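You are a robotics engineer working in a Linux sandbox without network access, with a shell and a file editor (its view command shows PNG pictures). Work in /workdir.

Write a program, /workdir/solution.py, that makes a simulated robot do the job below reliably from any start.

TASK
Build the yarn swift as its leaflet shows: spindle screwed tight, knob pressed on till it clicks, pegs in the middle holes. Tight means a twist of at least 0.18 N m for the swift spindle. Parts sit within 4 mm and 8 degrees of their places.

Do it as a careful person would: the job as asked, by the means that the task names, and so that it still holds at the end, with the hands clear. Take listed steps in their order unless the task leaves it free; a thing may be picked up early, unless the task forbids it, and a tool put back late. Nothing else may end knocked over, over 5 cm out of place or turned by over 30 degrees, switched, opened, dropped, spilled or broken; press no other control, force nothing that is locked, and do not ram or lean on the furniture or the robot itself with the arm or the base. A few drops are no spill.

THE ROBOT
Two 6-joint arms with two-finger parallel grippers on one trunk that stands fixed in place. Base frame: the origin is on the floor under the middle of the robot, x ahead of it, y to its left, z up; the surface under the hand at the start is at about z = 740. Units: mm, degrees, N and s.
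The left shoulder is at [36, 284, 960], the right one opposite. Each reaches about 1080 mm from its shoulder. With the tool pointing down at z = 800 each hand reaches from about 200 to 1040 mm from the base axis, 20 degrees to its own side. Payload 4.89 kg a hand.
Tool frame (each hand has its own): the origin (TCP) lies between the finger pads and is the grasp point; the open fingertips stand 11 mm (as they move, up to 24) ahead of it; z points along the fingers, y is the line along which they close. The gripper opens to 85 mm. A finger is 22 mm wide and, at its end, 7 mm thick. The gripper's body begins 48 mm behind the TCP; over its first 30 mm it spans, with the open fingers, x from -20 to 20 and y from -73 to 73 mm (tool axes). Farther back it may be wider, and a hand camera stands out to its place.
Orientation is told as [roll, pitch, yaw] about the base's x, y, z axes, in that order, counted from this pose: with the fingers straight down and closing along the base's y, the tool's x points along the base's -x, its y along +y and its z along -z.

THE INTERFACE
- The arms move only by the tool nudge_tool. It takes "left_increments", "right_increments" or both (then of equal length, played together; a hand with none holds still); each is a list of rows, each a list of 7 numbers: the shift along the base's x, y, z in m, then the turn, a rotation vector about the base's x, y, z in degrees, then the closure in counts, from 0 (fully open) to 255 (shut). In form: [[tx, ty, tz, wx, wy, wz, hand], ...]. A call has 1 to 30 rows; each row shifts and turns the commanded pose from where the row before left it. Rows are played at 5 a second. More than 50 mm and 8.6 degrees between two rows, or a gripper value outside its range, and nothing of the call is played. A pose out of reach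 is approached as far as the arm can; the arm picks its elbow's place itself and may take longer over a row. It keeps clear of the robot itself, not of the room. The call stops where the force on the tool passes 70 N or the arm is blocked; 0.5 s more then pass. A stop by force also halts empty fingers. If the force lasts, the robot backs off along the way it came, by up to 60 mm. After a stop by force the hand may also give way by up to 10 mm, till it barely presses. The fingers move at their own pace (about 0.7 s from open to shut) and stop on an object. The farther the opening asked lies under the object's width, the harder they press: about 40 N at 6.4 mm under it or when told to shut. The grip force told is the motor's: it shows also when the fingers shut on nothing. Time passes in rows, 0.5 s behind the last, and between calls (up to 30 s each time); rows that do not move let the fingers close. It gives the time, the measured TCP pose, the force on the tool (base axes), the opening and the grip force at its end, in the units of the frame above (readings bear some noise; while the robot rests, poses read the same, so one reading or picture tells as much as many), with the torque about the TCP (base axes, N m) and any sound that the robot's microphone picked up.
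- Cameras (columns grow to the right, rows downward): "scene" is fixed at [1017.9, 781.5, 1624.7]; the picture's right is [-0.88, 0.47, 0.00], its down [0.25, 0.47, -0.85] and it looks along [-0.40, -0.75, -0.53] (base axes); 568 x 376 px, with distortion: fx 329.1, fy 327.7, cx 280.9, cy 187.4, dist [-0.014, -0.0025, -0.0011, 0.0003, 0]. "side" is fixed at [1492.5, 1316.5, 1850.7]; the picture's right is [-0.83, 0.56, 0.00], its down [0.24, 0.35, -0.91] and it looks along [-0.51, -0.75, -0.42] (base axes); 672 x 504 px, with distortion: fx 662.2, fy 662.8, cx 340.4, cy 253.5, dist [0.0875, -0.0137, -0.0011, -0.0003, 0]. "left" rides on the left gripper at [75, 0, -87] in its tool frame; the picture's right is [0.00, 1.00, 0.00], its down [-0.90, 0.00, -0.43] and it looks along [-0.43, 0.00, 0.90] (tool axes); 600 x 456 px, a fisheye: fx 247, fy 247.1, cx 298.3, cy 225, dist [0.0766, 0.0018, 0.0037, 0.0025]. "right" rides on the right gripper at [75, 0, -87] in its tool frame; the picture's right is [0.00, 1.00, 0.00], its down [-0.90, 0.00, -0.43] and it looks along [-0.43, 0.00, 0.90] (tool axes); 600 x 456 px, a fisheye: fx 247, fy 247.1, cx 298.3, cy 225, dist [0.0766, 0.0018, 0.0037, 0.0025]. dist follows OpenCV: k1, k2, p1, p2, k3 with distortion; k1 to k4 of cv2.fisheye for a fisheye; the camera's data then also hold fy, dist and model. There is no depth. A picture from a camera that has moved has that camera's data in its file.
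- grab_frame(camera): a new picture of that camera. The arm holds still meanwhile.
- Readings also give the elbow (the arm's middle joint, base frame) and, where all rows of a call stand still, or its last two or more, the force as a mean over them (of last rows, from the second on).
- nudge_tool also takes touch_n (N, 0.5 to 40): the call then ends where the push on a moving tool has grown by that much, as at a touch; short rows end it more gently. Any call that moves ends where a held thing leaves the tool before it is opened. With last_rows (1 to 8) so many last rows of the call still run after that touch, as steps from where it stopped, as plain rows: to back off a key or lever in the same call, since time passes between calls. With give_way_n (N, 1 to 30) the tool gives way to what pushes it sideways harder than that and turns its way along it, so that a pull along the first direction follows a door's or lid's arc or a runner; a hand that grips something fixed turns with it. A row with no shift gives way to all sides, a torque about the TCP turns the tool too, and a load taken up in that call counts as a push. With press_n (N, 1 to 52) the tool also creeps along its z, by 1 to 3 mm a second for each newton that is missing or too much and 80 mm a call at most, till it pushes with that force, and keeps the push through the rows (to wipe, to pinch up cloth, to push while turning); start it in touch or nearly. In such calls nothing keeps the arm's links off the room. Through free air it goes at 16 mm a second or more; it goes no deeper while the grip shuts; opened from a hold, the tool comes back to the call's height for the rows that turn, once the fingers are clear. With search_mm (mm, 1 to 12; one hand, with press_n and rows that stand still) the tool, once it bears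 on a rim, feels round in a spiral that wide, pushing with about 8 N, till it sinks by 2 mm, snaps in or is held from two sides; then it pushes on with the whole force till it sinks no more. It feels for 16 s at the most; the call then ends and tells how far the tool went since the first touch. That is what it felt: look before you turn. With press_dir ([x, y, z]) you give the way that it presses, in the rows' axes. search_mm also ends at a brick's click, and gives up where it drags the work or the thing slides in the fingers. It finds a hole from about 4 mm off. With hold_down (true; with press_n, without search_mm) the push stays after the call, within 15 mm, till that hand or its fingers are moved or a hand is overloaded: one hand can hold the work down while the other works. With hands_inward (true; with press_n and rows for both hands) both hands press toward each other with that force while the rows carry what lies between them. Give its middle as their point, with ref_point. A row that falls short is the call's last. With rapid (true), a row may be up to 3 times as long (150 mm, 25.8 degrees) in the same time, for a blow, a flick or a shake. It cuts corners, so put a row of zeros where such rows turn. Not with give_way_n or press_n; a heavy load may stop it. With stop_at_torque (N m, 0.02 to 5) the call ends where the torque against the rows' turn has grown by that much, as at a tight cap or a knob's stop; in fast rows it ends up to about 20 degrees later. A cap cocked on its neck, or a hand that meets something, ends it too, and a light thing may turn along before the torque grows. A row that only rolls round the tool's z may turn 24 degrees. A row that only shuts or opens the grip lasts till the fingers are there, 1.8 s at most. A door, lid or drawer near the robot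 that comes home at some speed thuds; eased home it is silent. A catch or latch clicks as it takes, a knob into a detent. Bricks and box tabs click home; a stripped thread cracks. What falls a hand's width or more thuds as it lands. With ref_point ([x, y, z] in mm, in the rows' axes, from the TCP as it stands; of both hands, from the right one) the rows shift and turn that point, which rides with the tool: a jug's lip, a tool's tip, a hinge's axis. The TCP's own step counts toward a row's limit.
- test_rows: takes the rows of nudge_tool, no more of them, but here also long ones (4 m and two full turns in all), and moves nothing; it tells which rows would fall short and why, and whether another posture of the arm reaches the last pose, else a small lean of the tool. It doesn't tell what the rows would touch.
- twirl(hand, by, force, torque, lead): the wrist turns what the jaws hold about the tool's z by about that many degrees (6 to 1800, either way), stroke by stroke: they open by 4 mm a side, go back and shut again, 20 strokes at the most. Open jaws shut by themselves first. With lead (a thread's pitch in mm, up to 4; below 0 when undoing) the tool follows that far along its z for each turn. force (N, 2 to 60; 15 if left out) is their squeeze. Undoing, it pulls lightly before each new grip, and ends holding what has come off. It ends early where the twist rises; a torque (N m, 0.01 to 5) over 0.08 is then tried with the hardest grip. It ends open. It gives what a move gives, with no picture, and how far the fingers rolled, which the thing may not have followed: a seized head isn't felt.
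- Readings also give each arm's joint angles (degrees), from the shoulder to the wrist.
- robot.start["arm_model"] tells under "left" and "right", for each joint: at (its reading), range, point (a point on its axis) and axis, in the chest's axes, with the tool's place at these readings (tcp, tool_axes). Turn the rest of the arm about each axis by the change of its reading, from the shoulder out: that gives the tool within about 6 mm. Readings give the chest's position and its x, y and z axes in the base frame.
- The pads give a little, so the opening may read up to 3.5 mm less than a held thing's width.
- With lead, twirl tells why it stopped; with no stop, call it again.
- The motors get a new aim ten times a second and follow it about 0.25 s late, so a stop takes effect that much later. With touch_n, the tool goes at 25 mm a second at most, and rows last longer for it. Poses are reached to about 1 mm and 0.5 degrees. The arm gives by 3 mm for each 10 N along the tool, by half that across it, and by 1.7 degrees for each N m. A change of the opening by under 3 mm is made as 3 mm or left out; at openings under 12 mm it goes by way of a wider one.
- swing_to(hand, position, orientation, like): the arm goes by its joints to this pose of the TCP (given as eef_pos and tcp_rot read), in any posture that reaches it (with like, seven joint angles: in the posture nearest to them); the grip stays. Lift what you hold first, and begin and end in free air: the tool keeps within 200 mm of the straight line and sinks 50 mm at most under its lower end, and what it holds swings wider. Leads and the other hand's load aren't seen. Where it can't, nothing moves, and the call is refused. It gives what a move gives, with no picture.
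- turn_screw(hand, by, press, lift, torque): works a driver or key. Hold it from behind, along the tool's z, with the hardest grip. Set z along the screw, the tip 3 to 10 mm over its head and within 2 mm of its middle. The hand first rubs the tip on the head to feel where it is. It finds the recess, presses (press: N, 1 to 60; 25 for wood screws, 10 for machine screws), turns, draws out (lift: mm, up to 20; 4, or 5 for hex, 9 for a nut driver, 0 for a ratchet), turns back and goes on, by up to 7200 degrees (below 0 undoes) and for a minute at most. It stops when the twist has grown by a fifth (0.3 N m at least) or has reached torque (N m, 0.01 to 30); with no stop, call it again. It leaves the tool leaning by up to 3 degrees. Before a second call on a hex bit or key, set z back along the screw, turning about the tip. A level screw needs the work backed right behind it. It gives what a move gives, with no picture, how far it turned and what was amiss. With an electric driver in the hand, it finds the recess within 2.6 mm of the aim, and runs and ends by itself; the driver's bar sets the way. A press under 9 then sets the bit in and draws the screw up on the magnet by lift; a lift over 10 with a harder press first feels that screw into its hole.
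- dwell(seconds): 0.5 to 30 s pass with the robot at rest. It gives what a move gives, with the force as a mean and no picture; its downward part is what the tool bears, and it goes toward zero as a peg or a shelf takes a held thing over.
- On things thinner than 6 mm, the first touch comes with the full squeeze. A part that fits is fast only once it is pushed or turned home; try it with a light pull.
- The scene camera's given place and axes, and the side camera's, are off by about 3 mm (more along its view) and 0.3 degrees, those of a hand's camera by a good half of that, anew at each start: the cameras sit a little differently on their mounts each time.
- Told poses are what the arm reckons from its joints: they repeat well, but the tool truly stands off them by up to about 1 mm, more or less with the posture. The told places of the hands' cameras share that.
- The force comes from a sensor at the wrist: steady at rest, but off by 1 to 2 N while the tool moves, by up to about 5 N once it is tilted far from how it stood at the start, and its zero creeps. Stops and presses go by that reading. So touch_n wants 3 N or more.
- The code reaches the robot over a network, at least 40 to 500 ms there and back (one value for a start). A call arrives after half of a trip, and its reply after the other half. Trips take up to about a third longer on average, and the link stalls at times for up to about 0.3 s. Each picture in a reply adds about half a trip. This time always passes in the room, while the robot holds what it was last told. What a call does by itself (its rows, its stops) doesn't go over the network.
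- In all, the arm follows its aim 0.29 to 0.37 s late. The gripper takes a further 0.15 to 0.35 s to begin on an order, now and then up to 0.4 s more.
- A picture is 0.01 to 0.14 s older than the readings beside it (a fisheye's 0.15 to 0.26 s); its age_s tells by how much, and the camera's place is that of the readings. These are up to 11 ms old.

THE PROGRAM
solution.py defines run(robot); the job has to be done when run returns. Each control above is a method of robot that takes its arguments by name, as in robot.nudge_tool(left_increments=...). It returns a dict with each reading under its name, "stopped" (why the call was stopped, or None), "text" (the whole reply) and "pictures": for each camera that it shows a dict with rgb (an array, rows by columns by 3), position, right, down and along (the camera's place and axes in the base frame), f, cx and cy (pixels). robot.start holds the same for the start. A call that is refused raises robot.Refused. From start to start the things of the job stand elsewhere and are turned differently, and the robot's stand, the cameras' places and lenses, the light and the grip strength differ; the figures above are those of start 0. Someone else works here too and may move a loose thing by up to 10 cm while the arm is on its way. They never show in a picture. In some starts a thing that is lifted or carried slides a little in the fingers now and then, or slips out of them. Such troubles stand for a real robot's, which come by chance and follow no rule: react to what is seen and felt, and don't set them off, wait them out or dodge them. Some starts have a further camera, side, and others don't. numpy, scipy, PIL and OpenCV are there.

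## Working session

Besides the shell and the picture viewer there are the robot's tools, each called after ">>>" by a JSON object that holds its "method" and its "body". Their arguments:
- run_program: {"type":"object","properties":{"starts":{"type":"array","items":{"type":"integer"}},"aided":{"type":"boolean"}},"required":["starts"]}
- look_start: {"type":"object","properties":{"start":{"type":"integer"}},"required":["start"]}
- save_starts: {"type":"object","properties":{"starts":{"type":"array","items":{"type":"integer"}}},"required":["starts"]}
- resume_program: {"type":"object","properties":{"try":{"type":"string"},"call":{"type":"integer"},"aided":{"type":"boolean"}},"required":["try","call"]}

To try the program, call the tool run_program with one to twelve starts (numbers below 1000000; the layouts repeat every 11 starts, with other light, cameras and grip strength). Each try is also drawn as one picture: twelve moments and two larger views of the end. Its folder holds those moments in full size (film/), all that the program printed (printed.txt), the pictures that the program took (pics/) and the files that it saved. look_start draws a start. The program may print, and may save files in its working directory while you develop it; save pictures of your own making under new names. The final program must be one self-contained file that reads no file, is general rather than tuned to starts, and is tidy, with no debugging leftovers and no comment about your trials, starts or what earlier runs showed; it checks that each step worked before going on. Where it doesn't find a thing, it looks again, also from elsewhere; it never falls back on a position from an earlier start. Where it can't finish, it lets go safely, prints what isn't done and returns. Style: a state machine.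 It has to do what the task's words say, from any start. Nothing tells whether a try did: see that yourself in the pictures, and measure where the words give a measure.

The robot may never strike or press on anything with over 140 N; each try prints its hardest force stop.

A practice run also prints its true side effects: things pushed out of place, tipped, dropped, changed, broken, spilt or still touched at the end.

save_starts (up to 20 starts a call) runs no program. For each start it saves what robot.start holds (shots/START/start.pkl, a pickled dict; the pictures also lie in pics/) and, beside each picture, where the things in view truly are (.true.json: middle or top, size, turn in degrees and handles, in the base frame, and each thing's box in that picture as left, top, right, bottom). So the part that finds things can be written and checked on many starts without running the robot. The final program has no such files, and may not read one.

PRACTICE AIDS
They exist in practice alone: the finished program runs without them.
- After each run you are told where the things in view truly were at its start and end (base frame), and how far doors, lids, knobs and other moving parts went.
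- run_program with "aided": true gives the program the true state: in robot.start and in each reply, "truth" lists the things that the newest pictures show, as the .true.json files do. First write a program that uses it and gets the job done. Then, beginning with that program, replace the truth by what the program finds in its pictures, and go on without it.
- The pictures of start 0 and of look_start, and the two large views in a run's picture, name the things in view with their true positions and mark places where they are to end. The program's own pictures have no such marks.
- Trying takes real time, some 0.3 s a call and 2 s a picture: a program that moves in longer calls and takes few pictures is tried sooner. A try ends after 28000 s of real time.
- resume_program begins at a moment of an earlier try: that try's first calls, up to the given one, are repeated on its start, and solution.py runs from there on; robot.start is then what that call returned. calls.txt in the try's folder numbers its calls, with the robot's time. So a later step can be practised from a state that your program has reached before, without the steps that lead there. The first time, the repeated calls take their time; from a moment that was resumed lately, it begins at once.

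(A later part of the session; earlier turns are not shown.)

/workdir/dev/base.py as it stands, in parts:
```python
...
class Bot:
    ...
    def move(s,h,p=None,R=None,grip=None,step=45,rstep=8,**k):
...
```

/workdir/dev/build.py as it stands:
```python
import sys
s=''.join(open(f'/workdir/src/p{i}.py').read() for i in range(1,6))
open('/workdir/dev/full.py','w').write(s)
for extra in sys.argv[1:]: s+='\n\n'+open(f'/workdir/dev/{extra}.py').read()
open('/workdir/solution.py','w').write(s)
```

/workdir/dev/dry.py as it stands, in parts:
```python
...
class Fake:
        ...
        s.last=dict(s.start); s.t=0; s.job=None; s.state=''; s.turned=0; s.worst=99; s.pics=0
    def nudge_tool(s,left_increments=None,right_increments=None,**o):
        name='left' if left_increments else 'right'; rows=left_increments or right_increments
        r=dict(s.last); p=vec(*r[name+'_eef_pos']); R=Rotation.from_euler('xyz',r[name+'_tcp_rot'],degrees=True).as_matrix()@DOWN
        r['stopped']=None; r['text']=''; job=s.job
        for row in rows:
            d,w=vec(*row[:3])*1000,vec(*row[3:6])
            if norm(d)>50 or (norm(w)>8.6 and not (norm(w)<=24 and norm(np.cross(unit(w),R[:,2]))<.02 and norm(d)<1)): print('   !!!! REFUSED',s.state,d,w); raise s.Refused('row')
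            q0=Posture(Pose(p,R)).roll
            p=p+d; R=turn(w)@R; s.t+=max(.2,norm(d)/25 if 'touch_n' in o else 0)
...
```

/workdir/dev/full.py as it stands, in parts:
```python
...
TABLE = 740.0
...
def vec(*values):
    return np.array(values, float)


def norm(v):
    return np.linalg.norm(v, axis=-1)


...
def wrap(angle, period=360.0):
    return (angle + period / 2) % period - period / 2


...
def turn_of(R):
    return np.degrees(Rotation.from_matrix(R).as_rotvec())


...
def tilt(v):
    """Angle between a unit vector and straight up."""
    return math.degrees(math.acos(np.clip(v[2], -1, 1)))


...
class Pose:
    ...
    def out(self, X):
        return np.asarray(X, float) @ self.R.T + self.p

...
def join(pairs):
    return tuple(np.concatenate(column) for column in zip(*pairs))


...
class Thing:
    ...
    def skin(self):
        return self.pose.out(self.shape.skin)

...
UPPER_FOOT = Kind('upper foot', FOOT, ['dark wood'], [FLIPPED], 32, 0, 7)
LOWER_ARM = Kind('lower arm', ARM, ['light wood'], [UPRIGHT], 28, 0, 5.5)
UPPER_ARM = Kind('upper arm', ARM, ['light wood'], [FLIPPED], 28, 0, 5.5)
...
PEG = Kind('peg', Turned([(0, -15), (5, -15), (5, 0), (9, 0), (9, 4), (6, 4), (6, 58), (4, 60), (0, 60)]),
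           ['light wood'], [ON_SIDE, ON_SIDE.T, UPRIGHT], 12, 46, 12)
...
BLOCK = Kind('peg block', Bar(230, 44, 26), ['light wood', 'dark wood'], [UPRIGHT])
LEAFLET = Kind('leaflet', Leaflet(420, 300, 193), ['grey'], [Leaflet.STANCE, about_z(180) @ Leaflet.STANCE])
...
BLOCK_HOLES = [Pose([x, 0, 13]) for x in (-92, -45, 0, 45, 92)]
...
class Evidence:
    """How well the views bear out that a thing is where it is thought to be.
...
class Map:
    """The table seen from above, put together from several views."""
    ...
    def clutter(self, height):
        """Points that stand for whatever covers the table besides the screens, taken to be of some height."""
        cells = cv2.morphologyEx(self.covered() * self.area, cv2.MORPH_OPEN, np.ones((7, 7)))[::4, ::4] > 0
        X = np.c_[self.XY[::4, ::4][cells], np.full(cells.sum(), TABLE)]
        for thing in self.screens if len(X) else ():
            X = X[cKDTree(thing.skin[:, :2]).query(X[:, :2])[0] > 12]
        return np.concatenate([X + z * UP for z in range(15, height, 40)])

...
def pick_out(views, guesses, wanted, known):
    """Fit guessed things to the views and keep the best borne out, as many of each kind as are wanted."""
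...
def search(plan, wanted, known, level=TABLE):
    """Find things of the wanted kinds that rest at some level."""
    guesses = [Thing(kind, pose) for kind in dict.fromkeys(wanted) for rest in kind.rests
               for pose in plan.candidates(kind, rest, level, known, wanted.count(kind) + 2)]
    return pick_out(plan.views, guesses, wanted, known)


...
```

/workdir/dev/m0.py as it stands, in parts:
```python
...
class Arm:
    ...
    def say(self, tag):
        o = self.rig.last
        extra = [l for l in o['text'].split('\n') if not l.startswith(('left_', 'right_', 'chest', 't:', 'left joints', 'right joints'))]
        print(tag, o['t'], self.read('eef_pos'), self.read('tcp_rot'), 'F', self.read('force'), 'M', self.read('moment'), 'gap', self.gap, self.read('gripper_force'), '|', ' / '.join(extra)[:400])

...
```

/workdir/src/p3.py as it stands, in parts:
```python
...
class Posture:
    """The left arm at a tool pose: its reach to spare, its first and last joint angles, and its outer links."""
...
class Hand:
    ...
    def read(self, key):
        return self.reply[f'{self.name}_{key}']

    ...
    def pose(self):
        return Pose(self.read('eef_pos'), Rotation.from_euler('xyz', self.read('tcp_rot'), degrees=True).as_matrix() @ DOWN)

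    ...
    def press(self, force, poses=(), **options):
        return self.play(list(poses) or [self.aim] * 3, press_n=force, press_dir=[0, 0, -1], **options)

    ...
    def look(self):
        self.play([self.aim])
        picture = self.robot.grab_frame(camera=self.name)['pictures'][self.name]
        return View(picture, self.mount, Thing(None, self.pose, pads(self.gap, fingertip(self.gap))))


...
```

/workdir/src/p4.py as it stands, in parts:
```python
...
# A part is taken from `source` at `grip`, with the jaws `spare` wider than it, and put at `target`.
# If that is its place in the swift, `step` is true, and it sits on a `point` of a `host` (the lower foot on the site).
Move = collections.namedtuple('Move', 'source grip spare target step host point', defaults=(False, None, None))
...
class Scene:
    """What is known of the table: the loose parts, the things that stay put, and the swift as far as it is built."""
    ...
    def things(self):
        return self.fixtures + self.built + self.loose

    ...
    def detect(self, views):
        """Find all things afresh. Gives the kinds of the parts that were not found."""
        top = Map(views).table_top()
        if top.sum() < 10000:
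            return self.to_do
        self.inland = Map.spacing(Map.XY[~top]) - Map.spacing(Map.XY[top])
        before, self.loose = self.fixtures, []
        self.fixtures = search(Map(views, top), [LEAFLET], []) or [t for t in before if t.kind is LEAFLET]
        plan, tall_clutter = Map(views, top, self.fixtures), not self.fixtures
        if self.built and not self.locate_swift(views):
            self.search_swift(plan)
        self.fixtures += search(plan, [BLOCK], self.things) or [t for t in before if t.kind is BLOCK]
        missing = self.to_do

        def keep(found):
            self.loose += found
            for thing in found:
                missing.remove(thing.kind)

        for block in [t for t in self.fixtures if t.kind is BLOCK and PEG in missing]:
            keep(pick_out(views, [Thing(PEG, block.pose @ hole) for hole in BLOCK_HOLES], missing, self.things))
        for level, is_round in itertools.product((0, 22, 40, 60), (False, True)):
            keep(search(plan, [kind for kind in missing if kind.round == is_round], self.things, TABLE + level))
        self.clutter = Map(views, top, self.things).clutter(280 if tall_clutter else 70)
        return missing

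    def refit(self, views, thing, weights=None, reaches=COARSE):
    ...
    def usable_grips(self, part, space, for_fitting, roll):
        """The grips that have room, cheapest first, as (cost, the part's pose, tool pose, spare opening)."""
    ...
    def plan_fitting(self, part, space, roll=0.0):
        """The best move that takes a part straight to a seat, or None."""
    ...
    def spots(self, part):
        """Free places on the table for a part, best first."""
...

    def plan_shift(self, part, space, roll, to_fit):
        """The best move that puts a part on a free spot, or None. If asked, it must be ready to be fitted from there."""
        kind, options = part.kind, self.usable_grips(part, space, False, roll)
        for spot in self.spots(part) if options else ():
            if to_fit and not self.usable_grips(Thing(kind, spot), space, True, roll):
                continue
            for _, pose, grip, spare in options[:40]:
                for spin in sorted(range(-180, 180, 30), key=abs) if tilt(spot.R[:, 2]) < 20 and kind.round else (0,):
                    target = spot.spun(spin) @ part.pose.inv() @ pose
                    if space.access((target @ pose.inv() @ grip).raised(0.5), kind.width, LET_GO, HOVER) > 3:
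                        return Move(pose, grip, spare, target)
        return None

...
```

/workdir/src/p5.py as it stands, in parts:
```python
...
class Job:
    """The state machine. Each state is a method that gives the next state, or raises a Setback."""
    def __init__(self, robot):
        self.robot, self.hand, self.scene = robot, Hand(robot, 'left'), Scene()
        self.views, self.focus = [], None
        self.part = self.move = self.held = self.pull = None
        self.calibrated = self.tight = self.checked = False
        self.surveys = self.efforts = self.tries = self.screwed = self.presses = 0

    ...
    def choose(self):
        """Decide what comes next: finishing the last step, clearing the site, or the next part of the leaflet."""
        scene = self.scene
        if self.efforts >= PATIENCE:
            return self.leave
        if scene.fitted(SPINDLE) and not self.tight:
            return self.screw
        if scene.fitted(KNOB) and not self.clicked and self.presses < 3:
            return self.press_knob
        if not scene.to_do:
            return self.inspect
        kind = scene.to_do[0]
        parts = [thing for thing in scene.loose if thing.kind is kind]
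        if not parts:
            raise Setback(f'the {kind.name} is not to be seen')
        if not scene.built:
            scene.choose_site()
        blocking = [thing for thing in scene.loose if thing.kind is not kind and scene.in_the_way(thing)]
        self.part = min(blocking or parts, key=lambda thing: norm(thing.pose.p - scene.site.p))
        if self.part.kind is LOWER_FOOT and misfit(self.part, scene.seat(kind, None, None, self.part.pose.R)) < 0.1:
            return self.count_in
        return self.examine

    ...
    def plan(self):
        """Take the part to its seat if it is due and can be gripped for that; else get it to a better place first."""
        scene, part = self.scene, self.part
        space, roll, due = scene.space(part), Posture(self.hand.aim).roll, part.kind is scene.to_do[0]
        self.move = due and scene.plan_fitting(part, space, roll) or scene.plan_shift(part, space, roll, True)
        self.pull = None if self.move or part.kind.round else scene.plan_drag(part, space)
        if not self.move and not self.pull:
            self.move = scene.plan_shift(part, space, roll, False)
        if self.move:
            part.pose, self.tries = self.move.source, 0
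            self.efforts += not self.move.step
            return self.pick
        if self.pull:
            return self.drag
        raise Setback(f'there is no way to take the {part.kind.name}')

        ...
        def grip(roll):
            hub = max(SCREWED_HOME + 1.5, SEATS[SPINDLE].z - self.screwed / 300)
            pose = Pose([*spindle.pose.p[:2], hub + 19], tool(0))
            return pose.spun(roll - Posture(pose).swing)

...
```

```bash
cd /workdir && export OMP_NUM_THREADS=1 && python3 - <<'EOF'
s=open('src/p4.py').read()
old=s[s.index("        self.fixtures += search(plan, [BLOCK]"):s.index("        self.clutter = Map(views, top, self.things)")]
new='''        missing = self.to_do

        def keep(found):
            self.loose += found
            for thing in found:
                missing.remove(thing.kind)

        keep(search(plan, [kind for kind in missing if not kind.round], self.things))
        self.fixtures += search(plan, [BLOCK], self.things) or [t for t in before if t.kind is BLOCK]
        for block in [t for t in self.fixtures if t.kind is BLOCK and PEG in missing]:
            keep(pick_out(views, [Thing(PEG, block.pose @ hole) for hole in BLOCK_HOLES], missing, self.things))
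        for level in (0, 22, 40, 60):
            keep(search(plan, missing, self.things, TABLE + level))
'''
s=s.replace(old,new)
open('src/p4.py','w').write(s)
s=open('src/p5.py').read()
s=s.replace("self.part.pose.R)) < 0.1:","self.part.pose.R)) < 0.3:")
open('src/p5.py','w').write(s)
EOF
python3 dev/build.py; rm /tmp/scene*.pkl; python3 /tmp/a.py
```

```text
detect 0 [] 15.107370580000001
[ 525.9 -114.1  753. ] 90.3926573245294
[ 522.6 -208.4  765.6] 0.5 {'shown': 2.89, 'colour': 0.38, 'bare': 0.27, 'edges': 0.17, 'votes': -198.0, 'good': 0.0}
[ 525.1 -153.9  765.6] 0.4 {'shown': 2.89, 'colour': 0.63, 'bare': 0.0, 'edges': 0.6, 'votes': 134.0, 'good': 1.0}
[ 524.6 -107.9  765.7] 0.4 {'shown': 2.89, 'colour': 0.71, 'bare': 0.0, 'edges': 0.66, 'votes': 154.0, 'good': 1.0}
[524.8 -62.1 766. ] 0.3 {'shown': 2.89, 'colour': 0.66, 'bare': 0.0, 'edges': 0.59, 'votes': 98.0, 'good': 1.0}
[524.2 -17.7 765.7] 0.1 {'shown': 2.89, 'colour': 0.73, 'bare': 0.0, 'edges': 0.54, 'votes': 70.0, 'good': 1.0}
[ 522.6 -208.4  765.6] 0.5 {'shown': 2.89, 'colour': 0.38, 'bare': 0.27, 'edges': 0.17, 'votes': -198.0, 'good': 0.0}
[ 525.1 -153.9  765.6] 0.4 {'shown': 2.89, 'colour': 0.63, 'bare': 0.0, 'edges': 0.6, 'votes': 134.0, 'good': 1.0}
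[ 524.6 -107.9  765.7] 0.4 {'shown': 2.89, 'colour': 0.71, 'bare': 0.0, 'edges': 0.66, 'votes': 154.0, 'good': 1.0}
[524.8 -62.1 766. ] 0.3 {'shown': 2.89, 'colour': 0.66, 'bare': 0.0, 'edges': 0.59, 'votes': 98.0, 'good': 1.0}
[524.2 -17.7 765.7] 0.1 {'shown': 2.89, 'colour': 0.73, 'bare': 0.0, 'edges': 0.54, 'votes': 70.0, 'good': 1.0}
[('swift peg', [524.0, -20.0, 788.0]), ('swift peg', [525.0, -65.0, 788.0]), ('swift peg', [525.0, -110.0, 788.0]), ('swift peg', [526.0, -155.0, 788.0])]
detect 4 [] 16.71330487
[410.2 -92.  754. ] 91.09843164490617 -97.24122522624349
0 [ 408.3 -106.7  764.3] (82.75877477375653, array([ 7.1, 55.7])) 100 154 -1.0 [68, 113, 188, 182] 724.246027806937
0 [ 408.3 -106.7  764.3] (-97.2412252262435, array([ 7.1, 55.7])) 100 -26 -23.235328276238292 [68, 113, 188, 182] 753.3444309319862
4 [ 408.6 -104.7  766.3] (82.75877477375653, array([ 5.8, 45.7])) 137 148 -11.024778669489407 [91, 148, 209, 203] 747.0378844729865
4 [ 408.6 -104.7  766.3] (-97.2412252262435, array([ 5.8, 45.7])) 137 -32 -11.024778669489436 [91, 148, 209, 203] 758.9297535377186
4 [ 408.2 -107.8  762.5] (82.75877477375653, array([ 8. , 62.6])) 75 159 -1.0 [49, 86, 169, 163] 708.5701221389772
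4 [ 408.2 -107.8  762.5] (-97.2412252262435, array([ 8. , 62.6])) 75 -21 -25.81745449340255 [49, 86, 169, 163] 749.2172256469647
```

```bash
cd /workdir && export OMP_NUM_THREADS=1 && python3 - <<'EOF'
s=open('src/p4.py').read()
old=s[s.index("    def plan_shift("):s.index("            for _, pose, grip, spare in options[:40]:")]
new='''    def plan_shift(self, part, space, roll, limit=None):
        """The best move that puts a part on a free spot, or None.

        With a limit, there must be a grip for fitting it from that spot which costs less.
        """
        kind, options = part.kind, self.usable_grips(part, space, False, roll)
        for spot in self.spots(part) if options else ():
            if limit and not any(cost < limit for cost, *_ in self.usable_grips(Thing(kind, spot), space, True, roll)):
                continue
'''
s=s.replace(old,new)
open('src/p4.py','w').write(s)
s=open('src/p5.py').read()
s=s.replace('''        self.move = due and scene.plan_fitting(part, space, roll) or scene.plan_shift(part, space, roll, True)
''','''        self.move = (due and scene.plan_fitting(part, space, roll)
                     or scene.plan_shift(part, space, roll, 10) or scene.plan_shift(part, space, roll, 40))
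''')
s=s.replace("scene.plan_shift(part, space, roll, False)","scene.plan_shift(part, space, roll)")
open('src/p5.py','w').write(s)
EOF
python3 dev/build.py; (python3 dev/dry.py 0 1 2 3 4 5 > /tmp/d1.txt 2>&1 &  python3 dev/dry.py 6 7 8 10 12 31 > /tmp/d2.txt 2>&1; wait); cat /tmp/d1.txt /tmp/d2.txt | cut -c1-170
```

```text
  drag upper arm [1051.2  -76.6] [-70.2  26.3   0. ]
  shift upper arm  [1030.3  -50.2] -> [860. -48.] spare 16 lean 42 roll 116 117 reach 18 186 room 14.0 0.3s
The yarn swift is built.
start 0 moves 17 time 837 pics 103 cpu 17
detect 1 [] 15.597831922000005
  shift spindle    [ 452.8 -141.2] -> [440. -96.] spare 16 lean 0 roll -60 -31 reach 243 275 room 11.0 0.4s
  drag upper arm [1030.1   47.4] [-72.8  18.2   0. ]
  shift upper arm  [1013.8   60.6] -> [836.  48.] spare 16 lean 42 roll 94 94 reach 10 188 room 14.0 0.3s
The yarn swift is built.
start 1 moves 18 time 885 pics 108 cpu 18
detect 2 [] 16.470653204
  shift roller     [600.8  30.1] -> [560.  36.] spare 16 lean 0 roll -6 -5 reach 259 296 room 14.0 1.4s
  shift upper arm  [964.1 -19.4] -> [908.   0.] spare 16 lean 42 roll 90 89 reach 11 70 room 14.0 0.3s
The yarn swift is built.
start 2 moves 17 time 808 pics 100 cpu 20
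detect 3 [] 16.560294788999997
  shift upper arm  [991.7  26.6] -> [908.  48.] spare 16 lean 42 roll 92 77 reach 10 44 room 14.0 0.9s
The yarn swift is built.
start 3 moves 16 time 793 pics 95 cpu 17
  shift spindle    [410.2 -92. ] -> [404. -60.] spare 16 lean 25 roll -61 4 reach 388 443 room 13.0 1.8s
  shift upper arm  [978.5  -3.1] -> [848.  72.] spare 16 lean 42 roll 100 93 reach 15 158 room 14.0 0.4s
The yarn swift is built.
start 4 moves 16 time 782 pics 95 cpu 19
detect 5 [] 16.037240158000003
  shift spindle    [ 469.5 -166. ] -> [ 464. -180.] spare 16 lean 0 roll -74 -72 reach 213 202 room 14.0 0.1s
The yarn swift is built.
start 5 moves 16 time 775 pics 95 cpu 16
detect 6 [] 14.863299773
  shift roller     [ 574.8 -160.6] -> [ 548. -240.] spare 16 lean 0 roll -7 -1 reach 149 103 room 14.0 1.2s
  drag upper arm [1054.5  -53.6] [-70.8  24.7   0. ]
  shift upper arm  [1034.6  -29.5] -> [812. -48.] spare 16 lean 42 roll 112 101 reach 12 183 room 14.0 0.2s
The yarn swift is built.
start 6 moves 18 time 856 pics 108 cpu 19
detect 7 [] 15.240581888999998
  shift roller     [681.7 -50.7] -> [ 548. -132.] spare 16 lean 0 roll -3 8 reach 145 188 room 14.0 1.3s
  shift roller     [608.1 -90.3] -> [ 548. -204.] spare 16 lean 0 roll 3 12 reach 176 132 room 14.0 1.2s
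  shift upper foot [ 838.2 -144.9] -> [836. -84.] spare 16 lean 15 roll 115 101 reach 26 41 room 12.9 0.5s
  shift spindle    [ 658.  -230.7] -> [ 680. -180.] spare 16 lean 0 roll -2 -95 reach 41 63 room 14.0 1.2s
  drag upper arm [ 962.1 -132.2] [-68.   31.7   0. ]
The yarn swift is built.
start 7 moves 20 time 960 pics 118 cpu 24
detect 8 [] 16.239248886
  shift spindle    [ 368.6 -142.5] -> [ 356. -144.] spare 16 lean 0 roll -60 -28 reach 287 282 room 12.6 0.5s
  drag upper arm [977.5  41.9] [-72.3  19.8   0. ]
The yarn swift is built.
start 8 moves 17 time 828 pics 103 cpu 18
detect 10 [] 17.060823455999994
  drag upper arm [1005.4   72. ] [-73.   17.2   0. ]
The yarn swift is built.
start 10 moves 16 time 808 pics 98 cpu 17
detect 12 [] 17.407771123999993
  shift spindle    [ 446.1 -135.4] -> [ 428. -156.] spare 16 lean 0 roll -58 -55 reach 251 237 room 14.0 0.3s
  drag upper arm [1023.    53.3] [-72.8  17.9   0. ]
  shift upper arm  [1006.7   66.2] -> [860.  48.] spare 16 lean 42 roll 97 85 reach 7 109 room 14.0 0.4s
The yarn swift is built.
start 12 moves 18 time 855 pics 108 cpu 19
detect 31 [] 16.328183088999992
  shift spindle    [ 561.3 -163.5] -> [ 560. -168.] spare 16 lean 0 roll -67 -126 reach 157 159 room 14.0 0.4s
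  drag upper arm [972.2  14.5] [-71.8  21.6   0. ]
The yarn swift is built.
start 31 moves 17 time 817 pics 103 cpu 17
```

```bash
cd /workdir && df -h . | tail -1; du -sh runs; cat > dev/dbg.py <<'EOF'
# ---- development wrapper
import pickle, time, traceback
np.set_printoptions(precision=1, suppress=True, linewidth=200)
_L = open('log.txt', 'w')
_snaps = []
def log(*a):
    print(*a, file=_L, flush=True)
class _Proxy:
    def __init__(s, r):
        s.r, s.start, s.Refused, s.n, s.truth, s.last, s.job, s.state = r, r.start, r.Refused, 0, [], r.start, None, ''
    def nudge_tool(s, **k):
        s.n += 1
        o = s.last = s.r.nudge_tool(**k)
        opts = {a: b for a, b in k.items() if 'increments' not in a and a != 'press_dir'}
        extra = [l for l in o['text'].split('\n') if not l.startswith(('left_', 'right_', 'chest', 't:', 'left joints', 'right joints'))]
        if opts or o['stopped'] or any('heard' in l for l in extra):
            log(f"      #{s.n} {o['t']} {opts} p {vec(*o['left_eef_pos'])} F {o['left_force']} M {o['left_moment']} gap {o['left_finger_gap']} | {' / '.join(extra)[:230]}")
        return o
    def grab_frame(s, **k):
        s.n += 1
        o = s.r.grab_frame(**k)
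        s.truth = o.get('truth') or s.truth
        pic = o['pictures']['left']
        _snaps.append(dict(n=s.n, state=s.state, t=s.last['t'], pic={a: b for a, b in pic.items() if a != 'rgb'}, reply={a: b for a, b in s.last.items() if a.startswith('left')}, truth=s.truth, job=_state(s.job)))
        cv2.imwrite(f'v{s.n:04d}.png', np.asarray(pic['rgb'])[:, :, ::-1]) if _KEEP else None
        return o
_KEEP = False
def _state(j):
    d = lambda ts: [(t.kind.name, t.pose.p, t.pose.R) for t in ts]
    P = lambda p: p and (p.p, p.R)
    sc = j.scene
    return dict(loose=d(sc.loose), built=d(sc.built), fixtures=d(sc.fixtures), site=P(sc.site), mount=P(j.hand.mount), held=P(j.held), clutter=sc.clutter.astype(np.float32),
                part=sc.things.index(j.part) if j.part in sc.things else None, tight=j.tight, screwed=j.screwed, presses=j.presses)
_KEY = {'lower foot': 'lower', 'upper foot': 'upper', 'lower arm': 'arm', 'upper arm': 'arm', 'peg block': 'block', 'peg': 'swift peg'}
def _err(t, truth):
    c = [x for x in truth if _KEY.get(t.kind.name, t.kind.name) in x['name']]
    if not c or t.kind is LEAFLET: return ''
    mid = t.pose.out((t.shape.skin.max(0) + t.shape.skin.min(0)) / 2)
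    x = min(c, key=lambda x: norm(vec(*x['centre']) - mid) + (0 if t.kind.round else abs(wrap(t.pose.yaw - x['yaw'], 180))))
    return f"err {mid - x['centre']}" + (f" yaw {wrap(t.pose.yaw - x['yaw'], 180):.1f}" if not t.kind.round else '') + f" ttilt {x.get('tilt')}"
_refit = Scene.refit
def _refit2(self, views, thing, *a):
    before = thing.pose
    e = _refit(self, views, thing, *a)
    if thing is _J.part or not e.good and len(views) > 1 or a:
        log(f"      refit {thing.kind.name} {thing.pose.p} d {thing.pose.p - before.p} w {turn_of(thing.pose.R @ before.R.T)} shown {e.shown:.1f} col {e.colour:.2f} bare {e.bare:.2f} edges {e.edges:.2f} votes {e.votes} {'' if e.good else 'BAD'} {_err(thing, _J.robot.truth)}")
    return e
Scene.refit = _refit2
_locate = Scene.locate_swift
def _locate2(self, views):
    before = [t.pose for t in self.built]
    ok = _locate(self, views)
    for i in {0, min(4, len(before) - 1) if len(before) > 4 else 0}:
        t = self.built[i]; e = Evidence(views, t, self.things)
        log(f"      swift {t.kind.name} {t.pose.p} yaw {t.pose.yaw:.1f} d {t.pose.p - before[i].p} w {turn_of(t.pose.R @ before[i].R.T)} edges {e.edges:.2f} {'' if ok else 'BAD'} {_err(t, _J.robot.truth)}")
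    return ok
Scene.locate_swift = _locate2
_detect = Scene.detect
def _detect2(self, views):
    missing = _detect(self, views)
    log('      detect: missing', [k.name for k in missing], 'clutter', len(self.clutter), [(t.kind.name, t.pose.p.round().tolist(), round(tilt(t.pose.R[:, 2]))) for t in self.fixtures + self.loose])
    return missing
Scene.detect = _detect2
def _wrap(name):
    f = getattr(Job, name)
    def g(self):
        r = self.robot; r.state = name
        log(f"#{r.n} t={r.last['t']} {name} {self.part.kind.name if self.part else ''}")
        try:
            nxt = f(self)
        except Setback as e:
            log(f'   SETBACK #{r.n} in {name}: {e}'); raise
        finally:
            pickle.dump(_snaps, open('snaps.pkl', 'wb'))
        if name == 'plan' and self.move:
            m = self.move
            log(f"      {'FIT' if m.step else 'SHIFT'} {m.source.p} -> {m.target.p} spare {m.spare} lean {tilt(-m.grip.R[:, 2]):.0f} roll {Posture(m.grip).roll:.0f}")
        if name == 'calibrate':
            log('      mount', np.round(self.hand.mount.p, 2).tolist(), np.round(turn_of(self.hand.mount.R), 2).tolist())
        if name == 'lower' and self.held:
            log('      high', (self.hand.pose @ self.held).p - self.move.target.p)
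        if name == 'pick' and self.held:
            log('      gap', self.hand.gap, 'held', self.held.p)
        return nxt
    g.__name__ = name
    setattr(Job, name, g)
for _n in 'park survey look_closer calibrate choose examine plan drag pick carry align lower release count_in screw press_knob inspect square recover leave'.split():
    _wrap(_n)
def run(robot):
    global _J
    p = _Proxy(robot); _J = p.job = Job(p)
    try:
        _J.run()
    except Exception:
        log(traceback.format_exc()); raise
    log('END', p.last['t'], p.n)
EOF
python3 dev/build.py dbg
```

```text
/dev/vda        252G  2.0G   80G   3% /
430M	runs
```

>>> {"method": "run_program", "body": {"starts": [4,0], "aided": true}}

```text
start 4: the program ran to its end; ended at 1192 s after 598 calls; force stops 0; side effects: none; picture: runs/019_start4/film.png
truly, at the start (base frame, mm): lower swift foot middle [671.0, 17.0, 750.0], turned 113.0 degrees; upper swift foot middle [819.0, 139.0, 750.0], turned -78.0 degrees; bearing washer middle [319.0, 193.0, 744.0], turned -125.0 degrees; swift arm middle [902.0, 51.0, 748.0], turned -87.0 degrees; swift arm middle [978.0, 2.0, 748.0], turned -85.0 degrees; swift peg middle [397.0, 199.0, 788.0], turned -159.0 degrees; yarn roller middle [531.0, 144.0, 762.0], turned -158.0 degrees; swift peg middle [413.0, 157.0, 788.0], turned -159.0 degrees; yarn roller middle [333.0, -107.0, 762.0], turned -53.0 degrees; swift peg middle [430.0, 115.0, 788.0], turned -159.0 degrees; yarn roller middle [301.0, 9.0, 762.0], turned -86.0 degrees; swift peg middle [446.0, 73.0, 788.0], turned -159.0 degrees; yarn roller middle [305.0, 68.0, 762.0], turned -178.0 degrees; swift spindle middle [409.0, -97.0, 755.0], turned -8.0 degrees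; swift knob middle [680.0, 239.0, 750.0], turned -30.0 degrees; yarn swift leaflet middle [662.0, -250.0, 873.0], turned 178.0 degrees
truly, at the end (base frame, mm): lower swift foot middle [672.0, 14.0, 750.0], turned 110.0 degrees; upper swift foot middle [672.0, 14.0, 750.0], turned -160.0 degrees; bearing washer middle [673.0, 13.0, 780.0], turned -125.0 degrees; swift arm middle [672.0, 14.0, 792.0], turned -115.0 degrees; swift arm middle [672.0, 14.0, 792.0], turned 155.0 degrees; swift peg middle [590.0, 52.0, 822.0], turned -171.0 degrees; yarn roller middle [590.0, 52.0, 826.0], turned -158.0 degrees; swift peg middle [710.0, 96.0, 822.0], turned -152.0 degrees; yarn roller middle [710.0, 97.0, 826.0], turned -26.0 degrees; swift peg middle [753.0, -24.0, 822.0], turned -142.0 degrees; yarn roller middle [753.0, -25.0, 826.0], turned -71.0 degrees; swift peg middle [635.0, -68.0, 822.0], turned -152.0 degrees; yarn roller middle [635.0, -67.0, 826.0], turned -171.0 degrees; swift spindle middle [672.0, 14.0, 777.0], turned -60.0 degrees; swift knob middle [672.0, 14.0, 812.0], turned -44.0 degrees; peg block middle [431.0, 110.0, 753.0], turned -159.0 degrees
Setback: the hand did not get there: out of reach.
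The yarn swift is built.

start 0: the program ran to its end; ended at 1173 s after 402 calls; force stops 0; side effects: none; picture: runs/019_start0/film.png
truly, at the start (base frame, mm): lower swift foot middle [703.0, -40.0, 750.0], turned 167.0 degrees; upper swift foot middle [779.0, -172.0, 750.0], turned 23.0 degrees; bearing washer middle [681.0, 42.0, 744.0], turned 103.0 degrees; swift arm middle [948.0, -43.0, 748.0], turned -89.0 degrees; swift arm middle [1050.0, -77.0, 748.0], turned -89.0 degrees; swift peg middle [524.0, -20.0, 788.0], turned -179.0 degrees; yarn roller middle [597.0, -144.0, 762.0], turned -145.0 degrees; swift peg middle [525.0, -65.0, 788.0], turned -179.0 degrees; yarn roller middle [607.0, -209.0, 762.0], turned -23.0 degrees; swift peg middle [525.0, -110.0, 788.0], turned -179.0 degrees; yarn roller middle [354.0, -18.0, 762.0], turned -67.0 degrees; swift peg middle [526.0, -155.0, 788.0], turned -179.0 degrees; yarn roller middle [413.0, -154.0, 762.0], turned -66.0 degrees; swift spindle middle [403.0, -243.0, 755.0], turned -25.0 degrees; swift knob middle [523.0, 67.0, 750.0], turned 121.0 degrees; yarn swift leaflet middle [668.0, -400.0, 873.0], turned -172.0 degrees
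truly, at the end (base frame, mm): lower swift foot middle [703.0, -37.0, 750.0], turned 152.0 degrees; upper swift foot middle [703.0, -37.0, 750.0], turned 62.0 degrees; bearing washer middle [681.0, 42.0, 744.0], turned 103.0 degrees; swift arm middle [948.0, -43.0, 748.0], turned -89.0 degrees; swift arm middle [1050.0, -77.0, 748.0], turned -89.0 degrees; swift peg middle [524.0, -20.0, 788.0], turned -179.0 degrees; yarn roller middle [597.0, -144.0, 762.0], turned -145.0 degrees; swift peg middle [525.0, -65.0, 788.0], turned -179.0 degrees; yarn roller middle [607.0, -209.0, 762.0], turned -23.0 degrees; swift peg middle [525.0, -110.0, 788.0], turned -179.0 degrees; yarn roller middle [354.0, -18.0, 762.0], turned -67.0 degrees; swift peg middle [526.0, -155.0, 788.0], turned -179.0 degrees; yarn roller middle [413.0, -154.0, 762.0], turned -66.0 degrees; swift spindle middle [403.0, -243.0, 755.0], turned -25.0 degrees; swift knob middle [523.0, 67.0, 750.0], turned 121.0 degrees; peg block middle [525.0, -115.0, 753.0], turned -179.0 degrees
Setback: the upper foot is not seen in its place.
Setback: the upper foot is not to be seen.
Setback: the upper foot is not to be seen.
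Setback: the upper foot is not to be seen.
Setback: the upper foot is not to be seen.
Setback: the upper foot is not to be seen.
Setback: the upper foot is not to be seen.
Setback: the upper foot is not to be seen.
Setback: the upper foot is not to be seen.
Setback: the upper foot is not to be seen.
Setback: the upper foot is not to be seen.
Setback: the upper foot is not to be seen.
Setback: the upper foot is not to be seen.
Setback: the upper foot is not to be seen.
Not done: the upper foot is not fitted; the spindle is not fitted; the washer is not fitted; the lower arm is not fitted; the upper arm is not fitted; the knob is not fitted; the peg is not fitted; the roller is not fitted; the spindle is not tight; the knob has not clicked.
```

```bash
cd /workdir; ls runs/019_start4 runs/019_start0; ls runs/019_start4/pics | wc -l; cut -c1-260 runs/019_start0/log.txt | head -70
```

```text
runs/019_start0:
calls.txt
film
film.png
log.txt
pics
printed.txt
snaps.pkl
solution.py

runs/019_start4:
calls.txt
film
film.png
log.txt
pics
printed.txt
snaps.pkl
solution.py
216
#0 t=0.0 park 
#3 t=4.9 survey 
      detect: missing [] clutter 582 [('leaflet', [655.0, -308.0, 740.0], 28), ('peg block', [526.0, -114.0, 753.0], 0), ('lower arm', [949.0, -42.0, 749.0], 0), ('upper arm', [1051.0, -76.0, 749.0], 180), ('lower foot', [703.0, -40.0, 750.0], 0), ('upper foot
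#21 t=26.4 calibrate 
      mount [-1.3, 0.59, -0.82] [0.02, -0.04, -0.02]
#31 t=61.1 choose 
#31 t=61.1 examine lower foot
      refit lower foot [704.3 -40.1 749.2] d [-0.  -0.3 -0.3] w [-0.  0. -0.] shown 1.0 col 0.91 bare 0.00 edges 0.72 votes 149  err [ 1.3 -0.1 -0.8] yaw -0.7 ttilt 0
      refit lower foot [704.3 -40.2 748.9] d [-0.  -0.1 -0.3] w [-0.  0. -0.] shown 1.0 col 0.91 bare 0.00 edges 0.74 votes 151  err [ 1.3 -0.2 -1.1] yaw -0.7 ttilt 0
#34 t=65.7 plan lower foot
      FIT [704.3 -40.2 748.9] -> [704. -36. 750.] spare 16 lean 0 roll 12
#34 t=65.7 pick lower foot
      refit lower foot [704.9 -39.5 749.1] d [0.6 0.7 0.2] w [0.  0.  0.1] shown 0.8 col 0.75 bare 0.00 edges 0.78 votes 125  err [ 1.9  0.5 -0.9] yaw -0.6 ttilt 0
      refit lower foot [704.8 -39.5 749.2] d [-0.1  0.   0.1] w [0. 0. 0.] shown 0.8 col 0.75 bare 0.00 edges 0.78 votes 125  err [ 1.8  0.5 -0.8] yaw -0.6 ttilt 0
      #41 78.0 {'touch_n': 6} p [743.9 -49.1 765.8] F [0.1, 0.1, 0.6] M [-0.02, 0.01, 0.01] gap 48.3 | 
      refit lower foot [704.4 -38.8 749.6] d [-0.4  0.7  0.4] w [-0. -0.  0.] shown 0.8 col 0.51 bare 0.00 edges 0.74 votes 83  err [ 1.4  1.2 -0.4] yaw -0.5 ttilt 0
      gap 31.9 held [40.7  0.7 16.1]
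#45 t=82.7 carry lower foot
#46 t=85.1 align lower foot
      refit lower foot [703.9 -36.  762.1] d [0. 0. 0.] w [0. 0. 0.] shown 0.7 col 0.68 bare 0.00 edges 0.34 votes 8 BAD err [1.9 1.  3.1] yaw -0.6 ttilt 3
      refit lower foot [703.3 -35.9 759.8] d [-0.7  0.2 -2.2] w [-1.4 -2.5 -0.1] shown 0.7 col 0.69 bare 0.01 edges 0.64 votes 79  err [1.3 1.1 0.8] yaw -0.7 ttilt 3
      refit lower foot [703.3 -35.8 759.8] d [ 0.4 -0.4 -5.9] w [-3.8 -6.9 -0.1] shown 0.7 col 0.69 bare 0.01 edges 0.64 votes 81  err [1.3 1.2 0.8] yaw -0.7 ttilt 3
      refit lower foot [703.3 -35.9 759.7] d [-2.   0.9  1.1] w [ 1.   1.8 -0. ] shown 0.7 col 0.69 bare 0.01 edges 0.64 votes 81  err [1.3 1.1 0.7] yaw -0.7 ttilt 3
      refit lower foot [701.8 -34.9 770.9] d [0. 0. 0.] w [0. 0. 0.] shown 0.6 col 0.66 bare 0.01 edges 0.37 votes -18 BAD err [-0.2  2.1 11.9] yaw -0.6 ttilt 3
      refit lower foot [707.7 -38.1 754. ] d [0. 0. 0.] w [0. 0. 0.] shown 0.7 col 0.70 bare 0.00 edges 0.38 votes 33 BAD err [ 5.7 -1.1 -5. ] yaw -0.7 ttilt 3
      refit lower foot [703.3 -36.  760.1] d [-0.6  0.1  2.1] w [-1.8 -3.7 -0.1] shown 0.7 col 0.67 bare 0.01 edges 0.88 votes 101  err [1.3 1.  1.1] yaw -0.8 ttilt 3
      refit lower foot [703.3 -35.9 759.8] d [ 0.4 -0.4 -1.9] w [-3.8 -6.9 -0.1] shown 0.7 col 0.69 bare 0.01 edges 0.64 votes 81  err [1.3 1.1 0.8] yaw -0.7 ttilt 3
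      refit lower foot [703.3 -36.  760.1] d [-2.   0.8  5.5] w [ 0.6  0.7 -0.1] shown 0.7 col 0.67 bare 0.01 edges 0.88 votes 102  err [1.3 1.  1.1] yaw -0.8 ttilt 3
      refit lower foot [705.1 -36.5 758. ] d [ 3.4 -1.6 -8.9] w [ -5.6 -10.4   0.5] shown 0.7 col 0.67 bare 0.00 edges 0.43 votes 14  err [ 3.1  0.5 -1. ] yaw -0.1 ttilt 3
      refit lower foot [703.4 -35.9 759.6] d [-4.3  2.2  9.6] w [ 4.4  7.9 -0. ] shown 0.7 col 0.69 bare 0.01 edges 0.64 votes 81  err [1.4 1.1 0.6] yaw -0.7 ttilt 3
      refit lower foot [703.3 -35.9 759.7] d [-0.6  0.2  5.6] w [-1.3 -2.6 -0.1] shown 0.7 col 0.69 bare 0.01 edges 0.64 votes 81  err [1.3 1.1 0.7] yaw -0.7 ttilt 3
      refit lower foot [703.3 -35.9 759.7] d [ 0.5 -0.4  2. ] w [-3.8 -6.9 -0.1] shown 0.7 col 0.69 bare 0.01 edges 0.64 votes 81  err [1.3 1.1 0.7] yaw -0.7 ttilt 3
      refit lower foot [703.3 -35.9 759.6] d [-2.   0.9  9.1] w [ 1.   1.8 -0. ] shown 0.7 col 0.69 bare 0.01 edges 0.64 votes 81  err [1.3 1.1 0.6] yaw -0.7 ttilt 3
      refit lower foot [705.3 -36.5 757.5] d [ 3.6 -1.7 -5.4] w [ -5.7 -10.7   0.4] shown 0.7 col 0.67 bare 0.00 edges 0.43 votes 18  err [ 3.3  0.5 -1.5] yaw -0.2 ttilt 3
      refit lower foot [707.7 -38.1 746. ] d [0. 0. 0.] w [0. 0. 0.] shown 0.8 col 0.76 bare 0.01 edges 0.28 votes -20 BAD err [  5.7  -1.1 -13. ] yaw -0.7 ttilt 3
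#49 t=87.7 align lower foot
      refit lower foot [703.7 -36.4 762. ] d [ 0.  -0.1  0. ] w [ 0.1  0.  -0. ] shown 0.7 col 0.67 bare 0.01 edges 0.86 votes 102  err [1.7 0.6 1. ] yaw -0.8 ttilt 1
#51 t=88.7 lower lower foot
      #53 91.4 {'touch_n': 5} p [741.5 -56.3 767.6] F [-0.4, 0.3, -0.7] M [-0.06, -0.1, 0.0] gap 31.9 | stopped in row 2 (left hand): the force on the tool changed by as much as was asked; the commanded pose now lies on the row's line, as far along as the tool
      high [0.5 0.2 2.2]
#53 t=91.4 release lower foot
      refit lower foot [704.5 -36.3 750. ] d [ 0.  -0.5 -0. ] w [0. 0. 0.] shown 1.0 col 0.90 bare 0.00 edges 0.79 votes 134  err [ 1.5  0.7 -0. ] yaw -0.7 ttilt 0
#57 t=95.6 count_in lower foot
#57 t=95.6 choose lower foot
#57 t=95.6 examine upper foot
      refit upper foot [ 780.  -171.5  750.5] d [-0.7  1.5  0.1] w [-0. -0. -0.] shown 1.0 col 0.84 bare 0.00 edges 0.90 votes 167  err [1.  0.5 0.5] yaw -0.1 ttilt 0
      refit upper foot [ 779.9 -171.5  750.6] d [-0.   0.   0.1] w [-0. -0. -0.] shown 1.0 col 0.84 bare 0.00 edges 0.90 votes 165  err [0.9 0.5 0.6] yaw -0.1 ttilt 0
#61 t=101.4 plan upper foot
      FIT [ 779.9 -171.5  750.6] -> [704.5 -36.3 750. ] spare 16 lean 15 roll -121
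#61 t=101.4 pick upper foot
      refit upper foot [ 780.6 -171.5  751.1] d [ 0.7 -0.   0.5] w [-0.  0.  0.] shown 1.0 col 0.90 bare 0.00 edges 0.96 votes 126  err [1.6 0.5 1.1] yaw -0.1 ttilt 0
      refit upper foot [ 780.7 -171.4  751.3] d [0.1 0.  0.3] w [-0.  0.  0.] shown 1.0 col 0.90 bare 0.00 edges 0.94 votes 122  err [1.7 0.6 1.3] yaw -0.1 ttilt 0
      #68 114.9 {'touch_n': 6} p [ 739.5 -187.9  767.5] F [0.7, -0.1, 0.7] M [0.02, 0.12, 0.03] gap 48.3 | 
      refit upper foot [ 780.7 -171.4  751.3] d [0. 0. 0.] w [0. 0. 0.] shown 0.8 col 0.88 bare 0.01 edges 0.40 votes 60 BAD err [1.7 0.6 1.3] yaw -0.1 ttilt 0
      gap 31.9 held [38.   0.2 27.4]
#75 t=121.9 carry upper foot
#76 t=125.6 align upper foot
      refit upper foot [704.5 -36.  782. ] d [0. 0. 0.] w [0. 0. 0.] shown 0.8 col 0.87 bare 0.00 edges 0.35 votes 54 BAD err [1.5 0.  1. ] yaw -0.8 ttilt 0
      refit upper foot [704.5 -36.  782. ] d [0. 0. 0.] w [0. 0. 0.] shown 0.8 col 0.86 bare 0.00 edges 0.35 votes 56 BAD err [1.5 0.  1. ] yaw -0.8 ttilt 0
      refit upper foot [705.1 -34.9 785.9] d [0. 0. 0.] w [0. 0. 0.] shown 0.8 col 0.86 bare 0.00 edges 0.35 votes 54 BAD err [2.1 1.1 4.9] yaw -0.8 ttilt 0
      refit upper foot [703.7 -37.3 778.3] d [0. 0. 0.] w [0. 0. 0.] shown 0.8 col 0.86 bare 0.00 edges 0.35 votes 59 BAD err [ 0.7 -1.3 -2.7] yaw -0.7 ttilt 0
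      refit upper foot [705.5 -34.3 784.3] d [-0.3 -0.5 -7.3] w [-4.3  2.1  1.1] shown 0.8 col 0.90 bare 0.00 edges 0.60 votes 32  err [2.5 1.7 3.3] yaw 0.4 ttilt 0
      refit upper foot [702.4 -39.8 773.2] d [0. 0. 0.] w [0. 0. 0.] shown 0.8 col 0.86 bare 0.00 edges 0.35 votes 58 BAD err [-0.6 -3.8 -7.8] yaw -0.7 ttilt 0
      refit upper foot [704.5 -36.  778. ] d [0. 0. 0.] w [0. 0. 0.] shown 0.8 col 0.86 bare 0.00 edges 0.35 votes 59 BAD err [ 1.5  0.  -3. ] yaw -0.8 ttilt 0
      refit upper foot [705.6 -34.8 781.5] d [ 0.5  0.  -0.4] w [ 0.8 -0.6  0.9] shown 0.8 col 0.90 bare 0.00 edges 0.61 votes 30  err [2.6 1.2 0.5] yaw 0.2 ttilt 0
      refit upper foot [703.7 -37.3 774.3] d [0. 0. 0.] w [0. 0. 0.] shown 0.8 col 0.86 bare 0.00 edges 0.35 votes 58 BAD err [ 0.7 -1.3 -6.7] yaw -0.7 ttilt 0
      refit upper foot [705.5 -34.4 783.8] d [-0.3 -0.6 -3.7] w [-4.5  2.2  1.1] shown 0.8 col 0.90 bare 0.00 edges 0.65 votes 36  err [2.5 1.6 2.8] yaw 0.3 ttilt 0
      refit upper foot [702.4 -39.8 769.2] d [0. 0. 0.] w [0. 0. 0.] shown 0.8 col 0.86 bare 0.00 edges 0.35 votes 58 BAD err [ -0.6  -3.8 -11.8] yaw -0.7 ttilt 0
      refit upper foot [704.5 -36.  774. ] d [0. 0. 0.] w [0. 0. 0.] shown 0.8 col 0.86 bare 0.00 edges 0.35 votes 58 BAD err [ 1.5  0.  -7. ] yaw -0.8 ttilt 0
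      refit upper foot [705.8 -35.1 779.3] d [ 0.7 -0.2  1.3] w [-0.1 -0.1  0.8] shown 0.8 col 0.90 bare 0.00 edges 0.60 votes 35  err [ 2.8  0.9 -1.7] yaw 0.0 ttilt 0
```

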